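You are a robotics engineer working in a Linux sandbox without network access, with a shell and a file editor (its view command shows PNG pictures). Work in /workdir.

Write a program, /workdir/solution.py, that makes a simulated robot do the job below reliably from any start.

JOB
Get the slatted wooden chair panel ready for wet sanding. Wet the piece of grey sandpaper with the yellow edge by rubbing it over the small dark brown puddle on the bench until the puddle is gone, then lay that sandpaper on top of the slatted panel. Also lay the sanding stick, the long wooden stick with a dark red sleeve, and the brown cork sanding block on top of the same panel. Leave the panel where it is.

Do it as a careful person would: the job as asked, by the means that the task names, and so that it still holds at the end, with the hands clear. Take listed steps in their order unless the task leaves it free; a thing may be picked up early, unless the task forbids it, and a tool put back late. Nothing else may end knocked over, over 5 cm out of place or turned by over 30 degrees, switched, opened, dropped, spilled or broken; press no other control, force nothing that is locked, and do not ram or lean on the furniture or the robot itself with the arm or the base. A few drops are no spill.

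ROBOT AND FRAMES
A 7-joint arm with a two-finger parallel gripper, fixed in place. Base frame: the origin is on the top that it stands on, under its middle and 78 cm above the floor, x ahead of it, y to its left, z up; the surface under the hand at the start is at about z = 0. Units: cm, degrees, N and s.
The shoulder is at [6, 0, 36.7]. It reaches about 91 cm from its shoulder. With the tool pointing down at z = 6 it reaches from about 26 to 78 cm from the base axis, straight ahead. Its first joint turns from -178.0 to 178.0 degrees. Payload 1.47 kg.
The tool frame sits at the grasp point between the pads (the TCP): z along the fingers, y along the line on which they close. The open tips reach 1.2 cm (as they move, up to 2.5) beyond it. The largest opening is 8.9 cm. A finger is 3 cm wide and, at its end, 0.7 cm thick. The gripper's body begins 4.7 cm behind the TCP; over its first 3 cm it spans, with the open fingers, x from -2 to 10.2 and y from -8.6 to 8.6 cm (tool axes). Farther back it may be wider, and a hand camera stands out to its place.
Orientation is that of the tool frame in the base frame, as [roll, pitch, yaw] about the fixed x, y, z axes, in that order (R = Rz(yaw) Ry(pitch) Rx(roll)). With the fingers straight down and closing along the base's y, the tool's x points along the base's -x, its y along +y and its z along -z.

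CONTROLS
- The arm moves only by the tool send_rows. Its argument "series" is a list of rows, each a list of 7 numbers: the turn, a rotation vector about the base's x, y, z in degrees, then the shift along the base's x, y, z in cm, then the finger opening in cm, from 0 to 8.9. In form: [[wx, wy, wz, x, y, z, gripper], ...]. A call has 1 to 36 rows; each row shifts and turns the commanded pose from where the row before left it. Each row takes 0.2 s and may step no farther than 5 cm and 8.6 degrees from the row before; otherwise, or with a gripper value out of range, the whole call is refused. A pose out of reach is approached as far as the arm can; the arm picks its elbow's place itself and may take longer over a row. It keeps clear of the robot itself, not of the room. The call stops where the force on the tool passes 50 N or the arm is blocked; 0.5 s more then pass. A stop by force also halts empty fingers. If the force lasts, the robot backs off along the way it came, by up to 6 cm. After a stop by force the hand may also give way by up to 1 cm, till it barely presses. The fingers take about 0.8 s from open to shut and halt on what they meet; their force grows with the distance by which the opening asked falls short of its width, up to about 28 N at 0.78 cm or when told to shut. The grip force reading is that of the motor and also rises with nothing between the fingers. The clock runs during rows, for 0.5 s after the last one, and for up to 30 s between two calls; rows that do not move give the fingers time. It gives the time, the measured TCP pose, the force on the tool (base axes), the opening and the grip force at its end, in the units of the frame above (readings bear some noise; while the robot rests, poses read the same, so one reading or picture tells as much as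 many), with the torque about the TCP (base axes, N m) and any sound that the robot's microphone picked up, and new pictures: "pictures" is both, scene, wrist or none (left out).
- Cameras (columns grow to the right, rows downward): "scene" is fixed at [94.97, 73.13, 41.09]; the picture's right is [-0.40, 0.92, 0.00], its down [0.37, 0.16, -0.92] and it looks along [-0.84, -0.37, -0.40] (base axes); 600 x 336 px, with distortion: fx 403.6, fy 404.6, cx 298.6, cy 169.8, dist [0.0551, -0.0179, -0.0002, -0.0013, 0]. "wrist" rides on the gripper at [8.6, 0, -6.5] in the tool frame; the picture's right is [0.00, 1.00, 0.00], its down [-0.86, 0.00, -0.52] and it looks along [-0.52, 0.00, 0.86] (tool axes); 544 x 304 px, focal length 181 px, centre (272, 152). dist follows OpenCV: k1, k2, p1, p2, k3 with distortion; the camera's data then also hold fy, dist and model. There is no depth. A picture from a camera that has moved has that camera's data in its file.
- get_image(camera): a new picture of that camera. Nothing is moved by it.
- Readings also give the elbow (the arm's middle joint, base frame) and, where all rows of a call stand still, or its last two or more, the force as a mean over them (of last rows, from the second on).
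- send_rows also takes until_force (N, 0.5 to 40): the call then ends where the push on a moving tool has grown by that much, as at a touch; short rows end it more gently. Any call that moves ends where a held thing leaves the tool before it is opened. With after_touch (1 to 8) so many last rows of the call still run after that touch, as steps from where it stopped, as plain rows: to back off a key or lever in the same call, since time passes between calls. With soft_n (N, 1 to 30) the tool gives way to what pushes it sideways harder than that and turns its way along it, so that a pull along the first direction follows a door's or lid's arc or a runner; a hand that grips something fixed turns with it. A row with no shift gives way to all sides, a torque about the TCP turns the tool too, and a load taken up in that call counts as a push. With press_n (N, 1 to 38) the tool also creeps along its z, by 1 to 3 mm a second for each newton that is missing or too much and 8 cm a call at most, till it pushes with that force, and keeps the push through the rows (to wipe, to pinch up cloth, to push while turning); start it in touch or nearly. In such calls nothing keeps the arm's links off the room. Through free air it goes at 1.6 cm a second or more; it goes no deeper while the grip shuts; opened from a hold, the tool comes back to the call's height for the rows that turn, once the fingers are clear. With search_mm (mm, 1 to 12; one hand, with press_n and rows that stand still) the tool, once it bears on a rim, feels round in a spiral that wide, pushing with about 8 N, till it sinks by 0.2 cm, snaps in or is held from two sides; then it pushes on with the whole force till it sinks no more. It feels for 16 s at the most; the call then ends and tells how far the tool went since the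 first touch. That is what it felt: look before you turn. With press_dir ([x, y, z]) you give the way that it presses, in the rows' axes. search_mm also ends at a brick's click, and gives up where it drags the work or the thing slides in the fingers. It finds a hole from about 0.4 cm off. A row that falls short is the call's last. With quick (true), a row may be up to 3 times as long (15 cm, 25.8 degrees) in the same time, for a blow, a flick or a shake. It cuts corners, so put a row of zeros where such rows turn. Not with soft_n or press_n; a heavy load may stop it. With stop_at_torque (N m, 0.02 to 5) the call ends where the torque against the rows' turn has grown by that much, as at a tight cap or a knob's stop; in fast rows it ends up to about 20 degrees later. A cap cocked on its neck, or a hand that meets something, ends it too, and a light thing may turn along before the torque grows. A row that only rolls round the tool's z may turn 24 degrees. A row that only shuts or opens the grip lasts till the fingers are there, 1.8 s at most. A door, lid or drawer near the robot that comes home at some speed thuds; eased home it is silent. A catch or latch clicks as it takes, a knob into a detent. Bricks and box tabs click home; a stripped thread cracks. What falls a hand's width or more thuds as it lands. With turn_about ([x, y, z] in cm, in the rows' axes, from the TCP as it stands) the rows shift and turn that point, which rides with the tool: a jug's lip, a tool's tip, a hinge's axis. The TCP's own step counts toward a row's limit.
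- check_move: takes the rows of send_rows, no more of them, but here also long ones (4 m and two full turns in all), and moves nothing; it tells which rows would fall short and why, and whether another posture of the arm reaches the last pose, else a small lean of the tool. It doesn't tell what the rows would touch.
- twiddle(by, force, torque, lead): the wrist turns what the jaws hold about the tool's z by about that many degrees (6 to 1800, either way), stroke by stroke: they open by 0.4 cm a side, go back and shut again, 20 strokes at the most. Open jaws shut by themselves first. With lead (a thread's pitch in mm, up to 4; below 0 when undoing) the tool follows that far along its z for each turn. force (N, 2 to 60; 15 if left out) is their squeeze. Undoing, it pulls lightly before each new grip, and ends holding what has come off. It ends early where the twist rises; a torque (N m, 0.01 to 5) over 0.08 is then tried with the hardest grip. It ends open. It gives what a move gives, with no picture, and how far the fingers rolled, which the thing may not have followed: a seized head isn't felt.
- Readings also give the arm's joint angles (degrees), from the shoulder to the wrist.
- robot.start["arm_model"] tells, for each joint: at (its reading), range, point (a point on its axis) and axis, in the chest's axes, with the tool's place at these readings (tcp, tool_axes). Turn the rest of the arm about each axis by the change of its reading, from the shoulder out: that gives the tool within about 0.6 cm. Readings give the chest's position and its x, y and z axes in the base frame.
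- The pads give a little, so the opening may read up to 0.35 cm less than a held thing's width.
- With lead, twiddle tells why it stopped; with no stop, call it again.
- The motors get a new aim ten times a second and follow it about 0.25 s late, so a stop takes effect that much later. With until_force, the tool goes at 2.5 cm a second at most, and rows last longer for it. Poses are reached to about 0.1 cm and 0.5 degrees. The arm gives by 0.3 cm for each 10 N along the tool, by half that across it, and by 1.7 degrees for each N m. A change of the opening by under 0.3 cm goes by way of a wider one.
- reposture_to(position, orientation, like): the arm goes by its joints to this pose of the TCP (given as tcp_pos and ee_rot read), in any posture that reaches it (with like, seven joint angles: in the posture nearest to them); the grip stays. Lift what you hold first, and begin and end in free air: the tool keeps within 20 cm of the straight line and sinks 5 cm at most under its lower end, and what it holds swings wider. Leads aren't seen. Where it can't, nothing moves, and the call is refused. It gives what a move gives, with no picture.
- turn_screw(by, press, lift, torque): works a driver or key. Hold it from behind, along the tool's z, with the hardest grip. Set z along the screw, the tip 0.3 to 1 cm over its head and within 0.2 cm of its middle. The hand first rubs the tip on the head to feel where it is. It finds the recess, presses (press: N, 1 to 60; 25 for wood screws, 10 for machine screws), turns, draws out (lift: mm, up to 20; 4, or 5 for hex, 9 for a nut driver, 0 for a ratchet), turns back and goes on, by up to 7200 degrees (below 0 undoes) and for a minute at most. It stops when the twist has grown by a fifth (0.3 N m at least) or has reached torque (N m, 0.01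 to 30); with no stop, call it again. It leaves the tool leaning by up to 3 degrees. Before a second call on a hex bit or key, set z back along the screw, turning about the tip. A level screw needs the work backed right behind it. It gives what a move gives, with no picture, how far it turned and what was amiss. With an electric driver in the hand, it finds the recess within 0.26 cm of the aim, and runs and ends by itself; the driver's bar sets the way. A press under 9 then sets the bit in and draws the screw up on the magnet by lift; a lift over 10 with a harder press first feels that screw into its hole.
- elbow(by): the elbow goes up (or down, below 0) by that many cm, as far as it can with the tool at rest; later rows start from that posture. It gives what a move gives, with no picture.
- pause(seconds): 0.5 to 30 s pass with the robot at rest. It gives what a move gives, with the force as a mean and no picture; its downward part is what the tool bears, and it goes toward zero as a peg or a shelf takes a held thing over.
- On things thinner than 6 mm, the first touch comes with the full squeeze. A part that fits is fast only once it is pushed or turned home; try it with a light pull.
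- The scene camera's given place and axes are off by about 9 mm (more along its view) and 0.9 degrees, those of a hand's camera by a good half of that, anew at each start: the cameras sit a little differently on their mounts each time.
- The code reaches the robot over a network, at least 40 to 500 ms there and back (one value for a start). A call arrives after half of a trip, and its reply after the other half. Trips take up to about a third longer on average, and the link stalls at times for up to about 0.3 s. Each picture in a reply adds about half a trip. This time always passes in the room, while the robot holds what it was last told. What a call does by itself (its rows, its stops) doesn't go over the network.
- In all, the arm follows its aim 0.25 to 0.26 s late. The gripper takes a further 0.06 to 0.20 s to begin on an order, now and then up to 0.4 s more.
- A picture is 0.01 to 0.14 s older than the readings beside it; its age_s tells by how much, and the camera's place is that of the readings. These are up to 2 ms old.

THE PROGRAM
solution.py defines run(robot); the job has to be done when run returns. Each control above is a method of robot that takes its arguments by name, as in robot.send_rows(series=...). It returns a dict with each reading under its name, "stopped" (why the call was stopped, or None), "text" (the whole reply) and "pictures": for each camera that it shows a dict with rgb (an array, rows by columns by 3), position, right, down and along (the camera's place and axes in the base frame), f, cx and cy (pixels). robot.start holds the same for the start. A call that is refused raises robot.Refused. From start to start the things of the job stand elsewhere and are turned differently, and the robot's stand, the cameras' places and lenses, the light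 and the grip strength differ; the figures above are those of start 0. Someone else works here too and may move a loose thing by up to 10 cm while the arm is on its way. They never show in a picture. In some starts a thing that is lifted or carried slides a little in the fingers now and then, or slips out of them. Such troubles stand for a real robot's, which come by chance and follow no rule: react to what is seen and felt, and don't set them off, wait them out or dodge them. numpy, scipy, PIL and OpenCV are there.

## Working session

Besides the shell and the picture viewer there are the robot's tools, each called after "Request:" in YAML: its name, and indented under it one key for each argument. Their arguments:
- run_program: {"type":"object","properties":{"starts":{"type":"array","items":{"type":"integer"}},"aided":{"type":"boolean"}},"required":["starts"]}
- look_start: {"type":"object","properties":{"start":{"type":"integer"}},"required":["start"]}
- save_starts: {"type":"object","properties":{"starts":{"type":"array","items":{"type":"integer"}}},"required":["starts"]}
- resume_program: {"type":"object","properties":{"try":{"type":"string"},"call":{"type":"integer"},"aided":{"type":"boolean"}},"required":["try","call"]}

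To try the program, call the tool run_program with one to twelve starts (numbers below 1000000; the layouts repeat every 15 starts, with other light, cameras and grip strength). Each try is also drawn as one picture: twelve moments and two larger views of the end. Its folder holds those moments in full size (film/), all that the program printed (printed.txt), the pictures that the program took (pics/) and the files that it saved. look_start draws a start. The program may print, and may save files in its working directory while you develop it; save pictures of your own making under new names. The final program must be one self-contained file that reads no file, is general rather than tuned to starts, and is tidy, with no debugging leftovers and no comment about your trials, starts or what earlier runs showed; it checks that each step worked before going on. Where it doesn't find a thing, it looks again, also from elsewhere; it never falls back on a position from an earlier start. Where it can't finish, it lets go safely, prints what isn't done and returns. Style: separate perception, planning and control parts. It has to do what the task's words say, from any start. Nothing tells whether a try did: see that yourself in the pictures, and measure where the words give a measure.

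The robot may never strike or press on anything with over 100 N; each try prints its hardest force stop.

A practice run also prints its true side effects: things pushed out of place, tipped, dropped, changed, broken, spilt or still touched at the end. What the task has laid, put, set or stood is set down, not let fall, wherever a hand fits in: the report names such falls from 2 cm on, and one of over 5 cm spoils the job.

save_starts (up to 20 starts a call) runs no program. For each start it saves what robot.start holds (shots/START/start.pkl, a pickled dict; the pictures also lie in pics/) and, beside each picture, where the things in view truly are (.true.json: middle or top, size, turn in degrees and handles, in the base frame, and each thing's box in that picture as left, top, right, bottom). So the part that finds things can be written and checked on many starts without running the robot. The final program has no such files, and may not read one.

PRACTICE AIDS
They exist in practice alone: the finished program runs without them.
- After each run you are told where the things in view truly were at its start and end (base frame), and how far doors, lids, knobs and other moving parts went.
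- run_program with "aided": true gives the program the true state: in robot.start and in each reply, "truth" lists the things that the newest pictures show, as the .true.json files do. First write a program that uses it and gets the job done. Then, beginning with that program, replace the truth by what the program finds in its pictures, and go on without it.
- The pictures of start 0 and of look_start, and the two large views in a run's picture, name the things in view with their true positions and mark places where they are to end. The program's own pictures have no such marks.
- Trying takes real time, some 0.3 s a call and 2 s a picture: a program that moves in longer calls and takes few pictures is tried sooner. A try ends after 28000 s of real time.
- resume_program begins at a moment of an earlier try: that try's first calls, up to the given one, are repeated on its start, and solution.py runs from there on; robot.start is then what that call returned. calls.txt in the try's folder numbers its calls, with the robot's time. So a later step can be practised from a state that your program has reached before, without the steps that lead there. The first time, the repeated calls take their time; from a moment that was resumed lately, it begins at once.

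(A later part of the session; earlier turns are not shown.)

View /workdir/tmp/a.png

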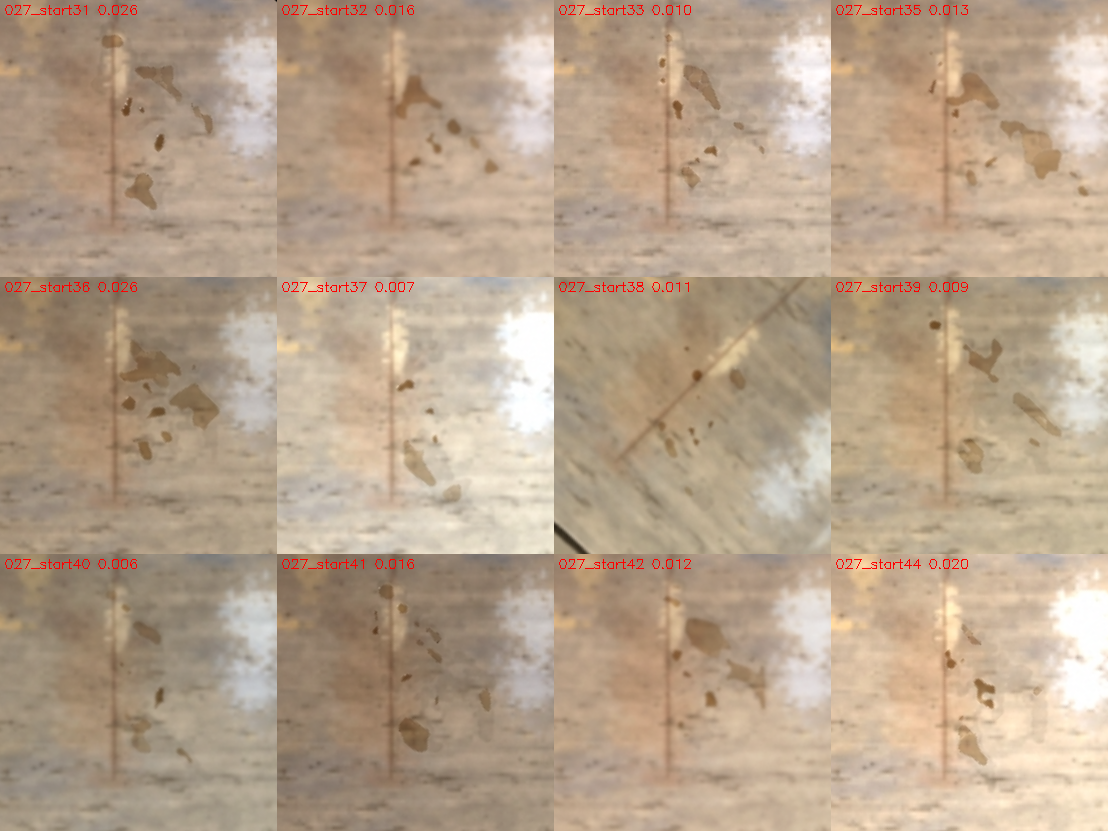

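```bash
cd /workdir && wc -l src/*.py && cat build.sh && cat src/a_head.py src/b_geom.py src/c_percept.py
```

```text
   13 src/a_head.py
   93 src/b_geom.py
  319 src/c_percept.py
  132 src/d_plan.py
   90 src/e_control.py
  368 src/f_job.py
 1015 total
#!/bin/bash
cd /workdir
cat src/a_head.py src/b_geom.py src/c_percept.py src/d_plan.py src/e_control.py src/f_job.py > solution.py
for f in "$@"; do cat $f >> solution.py; done
python3 -c "import ast;ast.parse(open('/workdir/solution.py').read())"
"""Wet the sandpaper in the puddle, then lay it, the sanding stick and the cork block on the slatted panel.

Parts: geometry, perception (wrist pictures -> things), planning (things -> poses), control (poses -> rows),
and the job itself.  Lengths are in cm, angles in degrees, forces in N, all in the base frame.
"""
from dataclasses import dataclass, field, replace
from itertools import product

import cv2
import numpy as np
from scipy import ndimage, optimize
from scipy.spatial.transform import Rotation

# ---------------------------------------------------------------------------------------------------- geometry

SHOULDER = np.array([6.0, 0.0, 36.7])
UP = np.array([0.0, 0.0, 1.0])
WIDE_OPEN = 8.9
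CAMERA_IN_TOOL = np.array([8.6, 0.0, -6.5])
CAMERA_PITCH = 31.0


def wrap(angle, period=360.0):
    return (angle + period / 2) % period - period / 2


def heading(angle):
    return np.array([np.cos(np.radians(angle)), np.sin(np.radians(angle)), 0.0])


def angle_of(vector):
    return float(np.degrees(np.arctan2(vector[1], vector[0])))


def bearing(point):
    """Direction of a point as seen from the arm's first joint."""
    return angle_of(np.asarray(point)[:2] - SHOULDER[:2])


def radius(point):
    return float(np.linalg.norm(np.asarray(point)[:2] - SHOULDER[:2]))


def at_height(point, z):
    return np.array([point[0], point[1], z], float)


def polar(direction, distance, z=0.0):
    return at_height(SHOULDER + heading(direction) * distance, z)


def gap(a, b):
    """Horizontal distance."""
    return float(np.linalg.norm(np.asarray(a)[:2] - np.asarray(b)[:2]))


def lean_rotation(lean):
    return Rotation.from_rotvec([lean[1], -lean[0], 0.0], degrees=True).as_matrix()


@dataclass(frozen=True)
class Pose:
    """The tool points down with its x (the camera's side) toward yaw; then its tips swing out by the vector lean."""
    pos: np.ndarray
    yaw: float
    lean: np.ndarray = field(default_factory=lambda: np.zeros(3))

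    @property
    def axes(self):
        x = heading(self.yaw)
        return lean_rotation(self.lean) @ np.column_stack([x, np.cross(-UP, x), -UP])

    @property
    def twist(self):
        """Yaw counted from the arm's own direction, which is about the last joint's angle."""
        return wrap(self.yaw - bearing(self.pos))

    def moved(self, shift):
        return replace(self, pos=self.pos + shift)

    def level(self, z):
        return replace(self, pos=at_height(self.pos, z))

    @staticmethod
    def from_reading(reply):
        axes = Rotation.from_euler("xyz", reply["ee_rot"], degrees=True).as_matrix()
        lean = heading(angle_of(axes[:, 2])) * np.degrees(np.arccos(np.clip(-axes[2, 2], -1, 1)))
        return Pose(np.array(reply["tcp_pos"], float), angle_of(lean_rotation(lean).T @ axes[:, 0]), lean)


def tip_depth(opening):
    """How far the fingertips reach beyond the TCP; they swing on links of 5.5 cm."""
    return np.sqrt(5.5 ** 2 - (opening / 2 - 0.9) ** 2) - 3.0


def tip_offset(pose, opening):
    """From the TCP to the middle of the fingertips' lowest edge."""
    x, _, z = pose.axes.T
    return z * tip_depth(opening) - x * 1.5 * np.clip(x[2] / 0.05, -1, 1)


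def tips_at(point, yaw, lean, opening):
    pose = Pose(np.asarray(point, float), yaw, lean)
    return pose.moved(-tip_offset(pose, opening))


# -------------------------------------------------------------------------------------------------- perception

PANEL_TOP = 2.7


def ramp(value, low, high):
    """0 at low, 1 at high, level beyond."""
    return np.clip((value - low) / (high - low), 0.0, 1.0)


def grid(centre, reach, cell, z):
    """A square of points on a level plane; rows run along y, columns along x."""
    ticks = np.arange(-round(reach / cell), round(reach / cell) + 1) * cell
    x, y = np.meshgrid(centre[0] + ticks, centre[1] + ticks)
    return np.dstack([x, y, np.full_like(x, z)])


class HandCamera:
    """What stays the same through a run: the error of the mount (turn, shift) and the bench's tint in its pictures."""

    def __init__(self):
        self.mount = np.zeros(6)
        self.bench_tint = np.array([0.22, -0.02])


class View:
    """One wrist picture, as brightness and two tints: warmth (red over blue) and magenta (both over green)."""

    def __init__(self, picture, camera, opening, with_sheet=False):
        self.picture, self.camera, self.opening, self.with_sheet = picture, camera, opening, with_sheet
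        rgb = np.log(cv2.GaussianBlur(picture["rgb"].astype(np.float32), (0, 0), 0.7) + 4)
        self.red, self.light, blue = cv2.split(rgb)
        self.tint = np.dstack([self.red - blue, self.red + blue - 2 * self.light])

    def frame(self, mount=None):
        mount = self.camera.mount if mount is None else mount
        axes = np.column_stack([self.picture[k] for k in ("right", "down", "along")])
        return self.picture["position"] + axes @ mount[3:], axes @ Rotation.from_rotvec(mount[:3], True).as_matrix()

    def pixels(self, points):
        origin, axes = self.frame()
        local = (points - origin) @ axes
        flat = local[..., :2] / np.maximum(local[..., 2:], 1e-3) * self.picture["f"]
        return np.clip(flat + [self.picture["cx"], self.picture["cy"]], -1e4, 1e4).astype(np.float32)

    def ground(self, pixels, z, mount=None):
        """Where the rays through these pixels meet the height z."""
        origin, axes = self.frame(mount)
        flat = (pixels - [self.picture["cx"], self.picture["cy"]]) / self.picture["f"]
        rays = np.concatenate([flat, np.ones_like(flat[..., :1])], -1) @ axes.T
        return origin + rays * ((z - origin[2]) / np.minimum(rays[..., 2], -1e-3))[..., None]

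    def clear(self):
        """1 where the picture shows the room, 0 where it shows the gripper or the sheet in it."""
        mask = np.ones(self.light.shape, np.float32)
        pitch = np.radians(CAMERA_PITCH)
        tool = np.array([[0, 1, 0], [-np.cos(pitch), 0, -np.sin(pitch)], [-np.sin(pitch), 0, np.cos(pitch)]])
        half, tip = self.opening / 2, tip_depth(self.opening)
        finger = [(x, half + y, tip - z) for x in (-1.7, 1.7) for y, z in ((-0.2, -0.2), (1.0, -0.2), (1.8, 6), (-0.2, 6))]
        knuckle = [(x, y, z) for x in (-1.7, 1.8) for y, z in ((half - 0.3, tip - 4.5), (half + 1.8, tip - 4.5),
                                                               (half / 2 + 4.5, -6), (0, -6))]
        sheet = [(x, y, tip + z) for x, y, z in ((7.5, 1.5, 0), (2, 5.2, 0), (-5, 5.2, 0), (7.5, 0, 0), (-5, 0, -2))]
        for part in (finger, knuckle, sheet) if self.with_sheet else (finger, knuckle):
            for side in (1, -1):
                local = (np.array(part) * [1, side, 1] - CAMERA_IN_TOOL) @ tool.T - self.camera.mount[3:]
                corners = local[:, :2] / local[:, 2:] * self.picture["f"] + [self.picture["cx"], self.picture["cy"]]
                cv2.fillConvexPoly(mask, cv2.convexHull(corners.astype(np.int32)), 0)
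        mask[-14:] = 0
        return mask

    def sample(self, image, points):
        pixels = self.pixels(points)
        return cv2.remap(image.astype(np.float32), pixels[..., 0], pixels[..., 1], cv2.INTER_LINEAR)

    def weight(self, points):
        """How well the view shows these points: 0 if hidden, more from close by."""
        distance = np.linalg.norm(points - self.frame()[0], axis=-1)
        return (self.sample(self.clear(), points) > 0.99) * (30.0 / distance) ** 4

    def cue(self, name):
        """For each pixel, from 0 to 1, how well it fits a material."""
        warmth, magenta = cv2.split(self.tint - self.camera.bench_tint.astype(np.float32))
        return CUES[name](warmth, magenta, self.light - np.percentile(self.light, 70))


class Change:
    """Where the wet sheet has turned up between two views from the same pose, which share their shine and shadows."""

    def __init__(self, earlier, later, panel):
        rows, columns = np.indices(later.red.shape)
        ground = later.ground(np.dstack([columns, rows]), 0.0)

        def before(image):
            return earlier.sample(image, ground)

        darker = before(earlier.red) - later.red
        darker -= np.median(darker)
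        yellower = before(earlier.tint[..., 1]) - later.tint[..., 1]
        grounds = [before(earlier.cue("varnish")) > 0.5, before(earlier.cue("dark")) > 0.5, panel.distance(ground) > 0]
        signs = [later.cue("grey"), ramp(darker, -0.25, -0.45), ramp(darker, 0.08, 0.2)]
        self.sheet = np.maximum(np.select(grounds, signs) * (1 - later.cue("sleeve")) * (1 - later.cue("olive")),
                                ramp(yellower, 0.12, 0.2) * (before(earlier.tint[..., 1]) < 0.05) * grounds[2] * ~grounds[0])
        self.sample, self.weight = later.sample, later.weight

    def cue(self, _):
        return self.sheet


CUES = {
    "varnish": lambda warmth, magenta, light: ramp(warmth, 0.25, 0.42) * ramp(magenta, 0.2, 0.1) * ramp(light, -1.2, -0.9),
    "cork": lambda warmth, magenta, light: ramp(abs(warmth - magenta - 0.385), 0.255, 0.135) * ramp(light, -1.2, -0.9),
    "sleeve": lambda warmth, magenta, light: ramp(magenta, 0.15, 0.35) * ramp(warmth, -0.2, -0.05),
    "olive": lambda warmth, magenta, light: ramp(magenta, -0.02, -0.10) * ramp(warmth, 0.35, 0.2),
    "blue": lambda warmth, magenta, light: ramp(warmth, -0.14, -0.26) * ramp(light, -0.8, -0.5),
    "yellow": lambda warmth, magenta, light: ramp(magenta, -0.05, -0.14) * ramp(light, -0.3, -0.05),
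    "grey": lambda warmth, magenta, light: ramp(warmth - magenta, 0.45, 0.3) * ramp(light, -1.2, -0.9),
    "dark": lambda warmth, magenta, light: ramp(light, -0.7, -0.9) * ramp(warmth, 0.6, 0.4) * ramp(magenta, 0.3, 0.15),
    "puddle": lambda warmth, magenta, light: ramp(warmth, 0.7, 1.1) * ramp(light, -0.4, -0.7),
}


@dataclass(frozen=True)
class Shape:
    """A thing seen from above: patches (cue, weight, u from, u to, v from, v to) in its own axes, at a height."""
    length: float
    width: float
    thickness: float
    height: float
    patches: tuple
    period: float
    least_score: float

    @property
    def reach(self):
        return max(np.hypot(max(-u0, u1), max(-v0, v1)) for _, _, u0, u1, v0, v1 in self.patches)

    def kernels(self, yaw, cell):
        points = grid((0, 0), self.reach + cell, cell, 0)
        u, v = points @ heading(yaw), points @ heading(yaw + 90)
        kernels = {}
        for cue, weight, u0, u1, v0, v1 in self.patches:
            cover = ramp(np.minimum(u - u0, u1 - u), -cell / 2, cell / 2) * ramp(np.minimum(v - v0, v1 - v), -cell / 2, cell / 2)
            kernels[cue] = kernels.get(cue, 0) + (weight * cover / cover.sum()).astype(np.float32)
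        return kernels


@dataclass(frozen=True)
class Sighting:
    """A shape found with its middle at pos (z: what it rests on) and its u axis toward yaw."""
    shape: Shape
    pos: np.ndarray
    yaw: float
    score: float

    @property
    def top(self):
        return self.pos[2] + self.shape.thickness

    def point(self, u, v=0.0):
        return self.pos + heading(self.yaw) * u + heading(self.yaw + 90) * v

    def local(self, points):
        return (points - self.pos) @ heading(self.yaw), (points - self.pos) @ heading(self.yaw + 90)

    def covers(self, points, half_length, half_width):
        u, v = self.local(points)
        return (np.abs(u) < half_length) & (np.abs(v) < half_width)

    def distance(self, points):
        """How far the points lie outside its outline."""
        u, v = self.local(points)
        return np.hypot(np.maximum(np.abs(u) - self.shape.length / 2, 0), np.maximum(np.abs(v) - self.shape.width / 2, 0))

    def outline(self):
        """Points along its two long sides."""
        shares = np.linspace(-0.5, 0.5, int(self.shape.length / 2) + 2)
        return np.array([self.point(u * self.shape.length, v * self.shape.width) for u in shares for v in (-0.5, 0.5)])


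def framed(cue, weight, u0, u1, v0, v1, rim, seam=0.0):
    """A patch of a material and, beyond a seam that counts for nothing, a rim all round where there is none."""
    return ((cue, weight, u0, u1, v0, v1),
            (cue, -weight * 0.3, u0, u1, v1 + seam, v1 + seam + rim), (cue, -weight * 0.3, u0, u1, v0 - seam - rim, v0 - seam),
            (cue, -weight * 0.2, u1 + seam, u1 + seam + rim, v0, v1), (cue, -weight * 0.2, u0 - seam - rim, u0 - seam, v0, v1))


PANEL = Shape(62.2, 34.5, PANEL_TOP, PANEL_TOP, tuple(
    [("varnish", 0.15, u - 4.2, u + 4.2, -10, 10) for u in (-19, -6.35, 6.35, 19)]
    + [("varnish", -0.14, u - 1.9, u + 1.9, -9.5, 9.5) for u in (-25.4, -12.7, 0, 12.7, 25.4)]
    + [("varnish", 0.2, -29, 29, v - 3.4, v + 3.4) for v in (-13.8, 13.8)]
    + [("varnish", -0.15, -29, 29, v - 1.5, v + 1.5) for v in (-18.7, 18.7)]), 180, 0.5)
DRY_SHEET = Shape(10.4, 7.6, 0.5, 0.3, framed("blue", 0.6, -5.1, 3.5, -3.7, 3.7, 1.5)
                  + framed("yellow", 0.4, 3.6, 5.1, -3.6, 3.6, 1.5), 360, 0.4)
CREASED_SHEET = Shape(10.0, 5.0, 3.0, 1.2, framed("blue", 0.7, -4.5, 2.0, -1.7, 1.7, 1.5, 1.5)
                      + framed("yellow", 0.3, 2.8, 4.8, -1.5, 1.5, 1.5, 1.0), 360, 0.45)
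WET_SHEET = Shape(8.0, 5.0, 3.0, 1.2, framed("sheet", 1.0, -3.2, 3.2, -1.7, 1.7, 2.0, 1.5), 180, 0.3)
STICK = Shape(36.6, 2.8, 2.7, 1.5, framed("sleeve", 0.7, 2.0, 17.0, -1.35, 1.35, 2.5, 0.3)
              + framed("olive", 0.3, -18.3, 0.5, -1.2, 1.2, 1.5), 360, 0.4)
BLOCK = Shape(11.0, 6.2, 3.0, 1.8, framed("cork", 1.0, -5.6, 5.6, -3.2, 3.2, 1.5, 0.4), 180, 0.5)
PUDDLE = Shape(5.0, 5.0, 0.0, 0.1, framed("puddle", 1.0, -1.7, 1.7, -1.7, 1.7, 3.0), 1, 0.3)


def top_view(views, cue, points):
    """A cue on a plane, merged over views, with the weight that each point has."""
    weights = [view.weight(points) for view in views]
    total = np.sum(weights, axis=0)
    merged = np.sum([w * view.sample(view.cue(cue), points) for w, view in zip(weights, views)], axis=0)
    return merged / np.maximum(total, 1e-9), total


def best_match(views, shape, centre, reach, cell, yaws, where):
    points = grid(centre, reach + shape.reach + cell, cell, centre[2] + shape.height)
    maps = {}
    for cue in {patch[0] for patch in shape.patches}:
        values, weight = top_view(views, cue, points)
        maps[cue] = np.where(weight > 0, values, 0.3).astype(np.float32)
    allowed = (np.linalg.norm(points[..., :2] - centre[:2], axis=-1) <= reach) & (where(points) if where else True)
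    best = None
    for yaw in yaws:
        score = sum(cv2.filter2D(maps[cue], -1, kernel) for cue, kernel in shape.kernels(yaw, cell).items()) * allowed
        peak = np.unravel_index(score.argmax(), score.shape)
        if best is None or score[peak] > best.score:
            best = Sighting(shape, at_height(points[peak], centre[2]), float(yaw), float(score[peak]))
    return best


def find(views, shape, centre, reach, where=None):
    """The best fit of a shape that rests at centre's height, with its middle within reach and at points where(points)."""
    turn = min(12.0, 70.0 / shape.reach)
    rough = best_match(views, shape, centre, reach, 0.5, np.arange(0, shape.period, turn), where)
    if rough.score < shape.least_score / 2:
        return None
    yaws = rough.yaw + np.linspace(-turn, turn, 13) if shape.period > 1 else [0.0]
    fine = best_match(views, shape, rough.pos, 1.5, 0.15, yaws, where)
    return fine if fine.score >= shape.least_score else None


def find_loose(views, shape, centre, reach, panel, others=()):
    """The best fit of a shape, whether on the bench or on the panel, with its middle well off the others."""
    def resting_at(z):
        return lambda points: np.all([(panel.distance(points) == 0) == (z > 0)]
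                                     + [other.distance(points) > 2.5 for other in others], axis=0)

    fits = [find(views, shape, at_height(centre, z), reach, resting_at(z)) for z in (0.0, PANEL_TOP)]
    return max(filter(None, fits), key=lambda seen: seen.score, default=None)


def bench_tint(views):
    """The commonest tint among the bright, greyish spots within the arm's reach."""
    points = grid(SHOULDER, 80, 1.0, 0)
    within = np.linalg.norm(points[..., :2] - SHOULDER[:2], axis=-1) < 80
    tints = np.vstack([view.sample(view.tint, points)[
        within & (view.weight(points) > 0) & (view.sample(view.light, points) > np.median(view.light))] for view in views])
    guess = np.array([0.24, -0.02])
    for window in (0.2, 0.12, 0.1, 0.1):
        guess = np.median(tints[np.linalg.norm(tints - guess, axis=1) < window], axis=0)
    return guess


def relief(view, points):
    """The fine pattern of a surface as seen from straight above."""
    light = view.sample(view.light, points)
    return cv2.GaussianBlur(light, (0, 0), 1.0) - cv2.GaussianBlur(light, (0, 0), 4.0)


def tie_points(first, second, panel):
    """Pixels of two views that show the same spot of the bench or the panel, with that spot's height."""
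    cell, half, slack = 0.25, 14, 10
    ties = []
    for z in (0.0, PANEL_TOP):
        points = grid(panel.pos, 70, cell, z)
        usable = (first.weight(points) > 0.02) & (second.weight(points) > 0.02)
        usable &= panel.covers(points, 34, 21) if z else ~panel.covers(points, 32, 19)
        usable = ndimage.minimum_filter(usable, 2 * half + 5, mode="constant")
        a, b = relief(first, points), relief(second, points)
        for row, col in np.argwhere(usable[2 * half:-2 * half:half, 2 * half:-2 * half:half]) * half + 2 * half:
            wide = half + slack
            fit = cv2.matchTemplate(b[row - wide:row + wide + 1, col - wide:col + wide + 1],
                                    a[row - half:row + half + 1, col - half:col + half + 1], cv2.TM_CCOEFF_NORMED)
            top = np.argwhere(fit > fit.max() - 0.1)
            if fit.max() > 0.7 and np.ptp(top, axis=0).max() <= 4 and 0 < top.min() and top.max() < 2 * slack:
                down, right = np.average(top, axis=0, weights=fit[tuple(top.T)] - fit.max() + 0.1) - slack
                spot = points[row, col]
                ties.append([*first.pixels(spot), *second.pixels(spot + [right * cell, down * cell, 0]), z])
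    return np.array(ties).reshape(-1, 5)


def fit_mount(views, panel):
    """The turn and shift of the hand camera on its mount that make the views agree best."""
    pairs = [(a, b, tie_points(a, b, panel)) for k, a in enumerate(views) for b in views[:k]]

    def misfit(mount):
        apart = [(a.ground(t[:, :2], t[:, 4], mount) - b.ground(t[:, 2:4], t[:, 4], mount))[:, :2].ravel()
                 for a, b, t in pairs]
        return np.concatenate(apart + [mount * 0.3])

    return optimize.least_squares(misfit, np.zeros(6), loss="soft_l1", f_scale=0.1).x


def liquid_depth(before, after, site):
    """How much browner than bare bench each spot round site is.  before shows the bench with the untouched puddle."""
    points = grid(site, 9.0, 0.15, 0.0)
    bare = before.sample(before.tint[..., 0], points)
    puddle = ndimage.binary_dilation(before.sample(before.cue("puddle"), points) > 0.3, iterations=3)
    bare = cv2.inpaint(np.clip(bare * 100 + 100, 0, 255).astype(np.uint8), puddle.astype(np.uint8), 8, cv2.INPAINT_TELEA)
    shown = (after.weight(points) > 0) & (np.linalg.norm(points - at_height(site, 0), axis=-1) < 9)
    browner = after.sample(after.tint[..., 0], points) - bare / 100.0
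    browner = cv2.GaussianBlur(browner - np.median(browner[shown]), (0, 0), 1.0)
    return points, np.maximum(browner - 0.2, 0) * shown


def liquid_left(before, after, site):
    """The share of the puddle that is still there, and the spot where most of it lies."""
    points, depth = liquid_depth(before, after, site)
    gathered = ndimage.gaussian_filter(depth, 10)
    share = depth.sum() / liquid_depth(before, before, site)[1].sum()
    return float(share), points[np.unravel_index(gathered.argmax(), gathered.shape)]
```

```bash
cd /workdir && cat src/d_plan.py src/e_control.py
```

```text
# ---------------------------------------------------------------------------------------------------- planning

ARM_SPAN, WRIST_TO_TCP, WRIST_OFFSET = 64.9, 24.7, 7.6
FINGER_ROOM = 0.9


@dataclass(frozen=True)
class Item:
    """A thing to be gripped at hold along its own axis, and laid within leeway of spot on the panel.

    A spot is (u, v), with u away from the robot and v toward the side where the work begins.
    """
    name: str
    shape: Shape
    spot: tuple
    leeway: float
    hold: float = 0.0


SANDPAPER = Item("sandpaper", DRY_SHEET, (6.35, -8.5), 4.0)
SANDING_STICK = Item("sanding stick", STICK, (0.0, 2.0), 2.2, 2.0)
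SANDING_BLOCK = Item("sanding block", BLOCK, (-6.35, 10.0), 2.5)
ITEMS = (SANDPAPER, SANDING_STICK, SANDING_BLOCK)


def in_reach(pose, margin=1.0):
    z = pose.axes[:, 2]
    flange = pose.pos - WRIST_TO_TCP * z - SHOULDER
    along = flange @ z
    return np.hypot(along, np.linalg.norm(flange - along * z) - WRIST_OFFSET) < ARM_SPAN - margin


def survey_pose(direction, distance=42.0, tilt=CAMERA_PITCH):
    return Pose(polar(direction, distance, 38.0), direction, heading(direction) * tilt)


FIRST_SURVEY = [survey_pose(d) for d in range(-50, 91, 35)]
WIDE_SURVEY = [survey_pose(d, 52.0) for d in range(100, -81, -36)] + [survey_pose(d, 45.0, 5.0) for d in range(-80, 101, 45)]


def view_pose(point, height=30.0, aside=0.0):
    """A pose that shows point from above, a little over the middle of the picture and so clear of the fingers."""
    direction = bearing(point) + np.degrees(aside / radius(point))
    tilt = float(np.clip((radius(point) - 34) * 1.5, 0, CAMERA_PITCH))
    distance = min(radius(point) + height * np.tan(np.radians(CAMERA_PITCH - tilt - 8)), 76.0)
    pose = Pose(polar(direction, distance, height), direction, heading(direction) * tilt)
    return pose.moved(-pose.axes @ CAMERA_IN_TOOL)


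def clearance(points, obstacles):
    return min((other.distance(points).min() for other in obstacles), default=np.inf)


def free_side(site, yaw, obstacles):
    """The level direction across yaw in which there is most room round site."""
    return max((heading(yaw + 90), heading(yaw - 90)),
               key=lambda side: sum(clearance(site + side * d, obstacles) for d in (4, 10)))


def plan_pinch(sheet, opening, misses):
    """Fingertips on the sheet just short of its middle, leaning outward as far as the reach demands."""
    direction = bearing(sheet.pos)
    for inward in (1.5, 2.5, 3.5):
        point = sheet.pos - heading(direction) * (inward - 0.7 * (misses % 2))
        for tilt in range(17, 41):
            pose = tips_at(point, direction, heading(direction) * tilt, opening)
            if in_reach(pose):
                return pose
    return None


def plan_grasp(item, seen, obstacles, misses):
    """A grasp across the thing, near its hold and upright if possible, and the room that its fingers have there."""
    yaw = bearing(seen.pos) + wrap(seen.yaw - bearing(seen.pos), 180)
    ahead, across = heading(yaw), heading(yaw + 90)
    fingers = np.array([ahead * x + across * y * (seen.shape.width / 2 + FINGER_ROOM + 0.7) for x in (-1.5, 1.5) for y in (-1, 1)])
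    wanted = (0.0, 1.0, -1.0)[misses % 3]
    rated = []
    for along, aside, tilt in product(range(-3, 4), (0.0, -0.4, 0.4), (0, 10, 20, 30)):
        middle = seen.point(item.hold + along, aside)
        pose = tips_at(middle + UP * 0.4, yaw, ahead * tilt, seen.shape.width)
        if in_reach(pose) and in_reach(pose.moved(UP * 8)):
            room = clearance(middle + fingers, obstacles)
            rated.append((abs(along - wanted) * 0.2 + abs(aside) + tilt * 0.04 - min(room, 0.9) * 2, pose, room))
    return min(rated, key=lambda option: option[0])[1:] if rated else (None, 0.0)


def plan_spot(item, panel, source):
    """The item as it is to lie on the panel.  What is laid first lies farthest from source."""
    panel = replace(panel, yaw=bearing(panel.pos) + wrap(panel.yaw - bearing(panel.pos), 180))
    u, v = item.spot
    return Sighting(item.shape, at_height(panel.point(u, v * np.sign(panel.local(source)[1])), PANEL_TOP), panel.yaw, 1.0)


def turned_to(grasp, pivot, target, turn):
    """The pose that carries pivot, which rides with the tool at grasp, to target and turns it about the vertical."""
    spin = Rotation.from_euler("z", turn, degrees=True).as_matrix()
    return Pose(target + spin @ (grasp.pos - pivot), grasp.yaw + turn, spin @ grasp.lean)


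def plan_set_down(grasp, seen, spot):
    """The pose that lays the grasped thing at spot, by the smaller turn that the wrist allows."""
    turn = wrap(spot.yaw - seen.yaw, 180)
    options = [turned_to(grasp, seen.pos, spot.pos, t) for t in (turn, turn - 180 * np.sign(turn))]
    return min(options, key=lambda pose: abs(pose.twist) > 120)


def highest_under(seen, target, turn, obstacles):
    """The height of the tallest thing that is passed over on the straight way from seen to target."""
    way = np.vstack([replace(seen, pos=seen.pos + t * (target - seen.pos), yaw=seen.yaw + t * turn).outline()
                     for t in np.linspace(0, 1, 30)])
    return max([PANEL_TOP] + [other.top for other in obstacles if other.distance(way).min() < 1.0])


def lies_on(panel, seen):
    """Whether the thing lies wholly within the slatted part of the panel."""
    return bool(panel.covers(seen.outline(), 25.0, PANEL.width / 2).all())


def rub_strokes(start, size):
    """To and fro across the spot under start, in three lanes."""
    ahead, left = heading(start.yaw), heading(start.yaw + 90)
    corners = [(0, 1), (0, -1), (-0.6, -1), (-0.6, 1), (0.6, 1), (0.6, -1), (0, 0)]
    return [start.moved((ahead * a + left * b) * size) for a, b in corners]


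def run_up(site, side, wanted, obstacles):
    """The start of a stroke over site toward side: up to wanted before it, as far as the sheet has room."""
    starts = [site - side * d for d in np.arange(wanted, 0, -1.0)]
    return next((start for start in starts if clearance(start, obstacles) > 5.0), site)


# ----------------------------------------------------------------------------------------------------- control

ROW_SHIFT, ROW_TURN, ROWS_PER_CALL = 4.8, 8.2, 36


def blend(a, b, t, around):
    """The pose at share t of the way, on a line or round the first joint; the last joint never passes its stop."""
    pos = a.pos + t * (b.pos - a.pos)
    if around:
        pos = polar(bearing(a.pos) + t * (bearing(b.pos) - bearing(a.pos)),
                    radius(a.pos) + t * (radius(b.pos) - radius(a.pos)), pos[2])
    return Pose(pos, bearing(pos) + a.twist + t * (b.twist - a.twist), a.lean + t * (b.lean - a.lean))


def steps_between(a, b, step, around=False):
    """Turns and shifts, one pair a row, that lead from pose a to pose b."""
    count = max(1, int(np.ceil(np.linalg.norm(b.pos - a.pos) / step)))
    while True:
        poses = [blend(a, b, k / count, around) for k in range(count + 1)]
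        turns = [Rotation.from_matrix(q.axes @ p.axes.T).as_rotvec(degrees=True) for p, q in zip(poses, poses[1:])]
        shifts = np.diff([p.pos for p in poses], axis=0)
        if (np.linalg.norm(turns, axis=1).max() <= ROW_TURN * min(1.0, 0.3 + step / ROW_SHIFT)
                and np.linalg.norm(shifts, axis=1).max() <= ROW_SHIFT):
            return np.hstack([turns, shifts]).tolist()
        count += 1


class Arm:
    """Keeps the commanded pose and turns goals into rows.  Moves return False if something stopped them."""

    def __init__(self, robot):
        self.robot = robot
        self.reply = robot.start
        self.aim = Pose.from_reading(self.reply)
        self.opening = WIDE_OPEN

    @property
    def width(self):
        return self.reply["width"]

    @property
    def tips(self):
        return self.aim.pos + tip_offset(self.aim, self.width)

    def _send(self, rows, goal, **options):
        for first in range(0, len(rows), ROWS_PER_CALL):
            self.reply = self.robot.send_rows(series=rows[first:first + ROWS_PER_CALL], **options)
            if self.reply["stopped"]:
                break
        reached = Pose.from_reading(self.reply)
        on_course = not self.reply["stopped"] and np.linalg.norm(reached.pos - goal.pos) < 1.0
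        self.aim = goal if on_course and "press_n" not in options else reached
        return on_course

    def follow(self, goals, step=4.0, around=False, settle=0, **options):
        steps = [s for a, b in zip([self.aim] + goals, goals) for s in steps_between(a, b, step, around)]
        return self._send([s + [self.opening] for s in steps + [[0.0] * 6] * settle], goals[-1], **options)

    def move(self, goal, **options):
        return self.follow([goal], **options)

    def grip(self, openings, **options):
        """Passes through these openings, one a row, with the tool at rest."""
        self.opening = float(openings[-1])
        return self._send([[0.0] * 6 + [float(o)] for o in openings], self.aim, **options)

    def squeeze(self, **options):
        """Shuts the fingers and waits until they have come to rest."""
        for _ in range(4):
            before = self.width
            self.grip([0.0] * 3, **options)
            if self.reply["grip_force"] > 3 and abs(self.width - before) < 0.1:
                break

    def touch_down(self, depth, force, step=0.3):
        """Sinks by up to depth; tells whether the tool met something."""
        self.move(self.aim.moved(-UP * depth), step=step, until_force=force)
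        return bool(self.reply["stopped"])

    def pause(self, seconds):
        self.reply = self.robot.pause(seconds=seconds)

    def reposture(self, goal):
        """Goes to a pose with the arm in its upright plane and the last joint near the middle of its range."""
        self.reply = self.robot.reposture_to(
            position=goal.pos.tolist(), orientation=Rotation.from_matrix(goal.axes).as_euler("xyz", True).tolist(),
            like=[bearing(goal.pos), -30, 0, 145, 0, 25, 0])
        self.aim = Pose.from_reading(self.reply)
```

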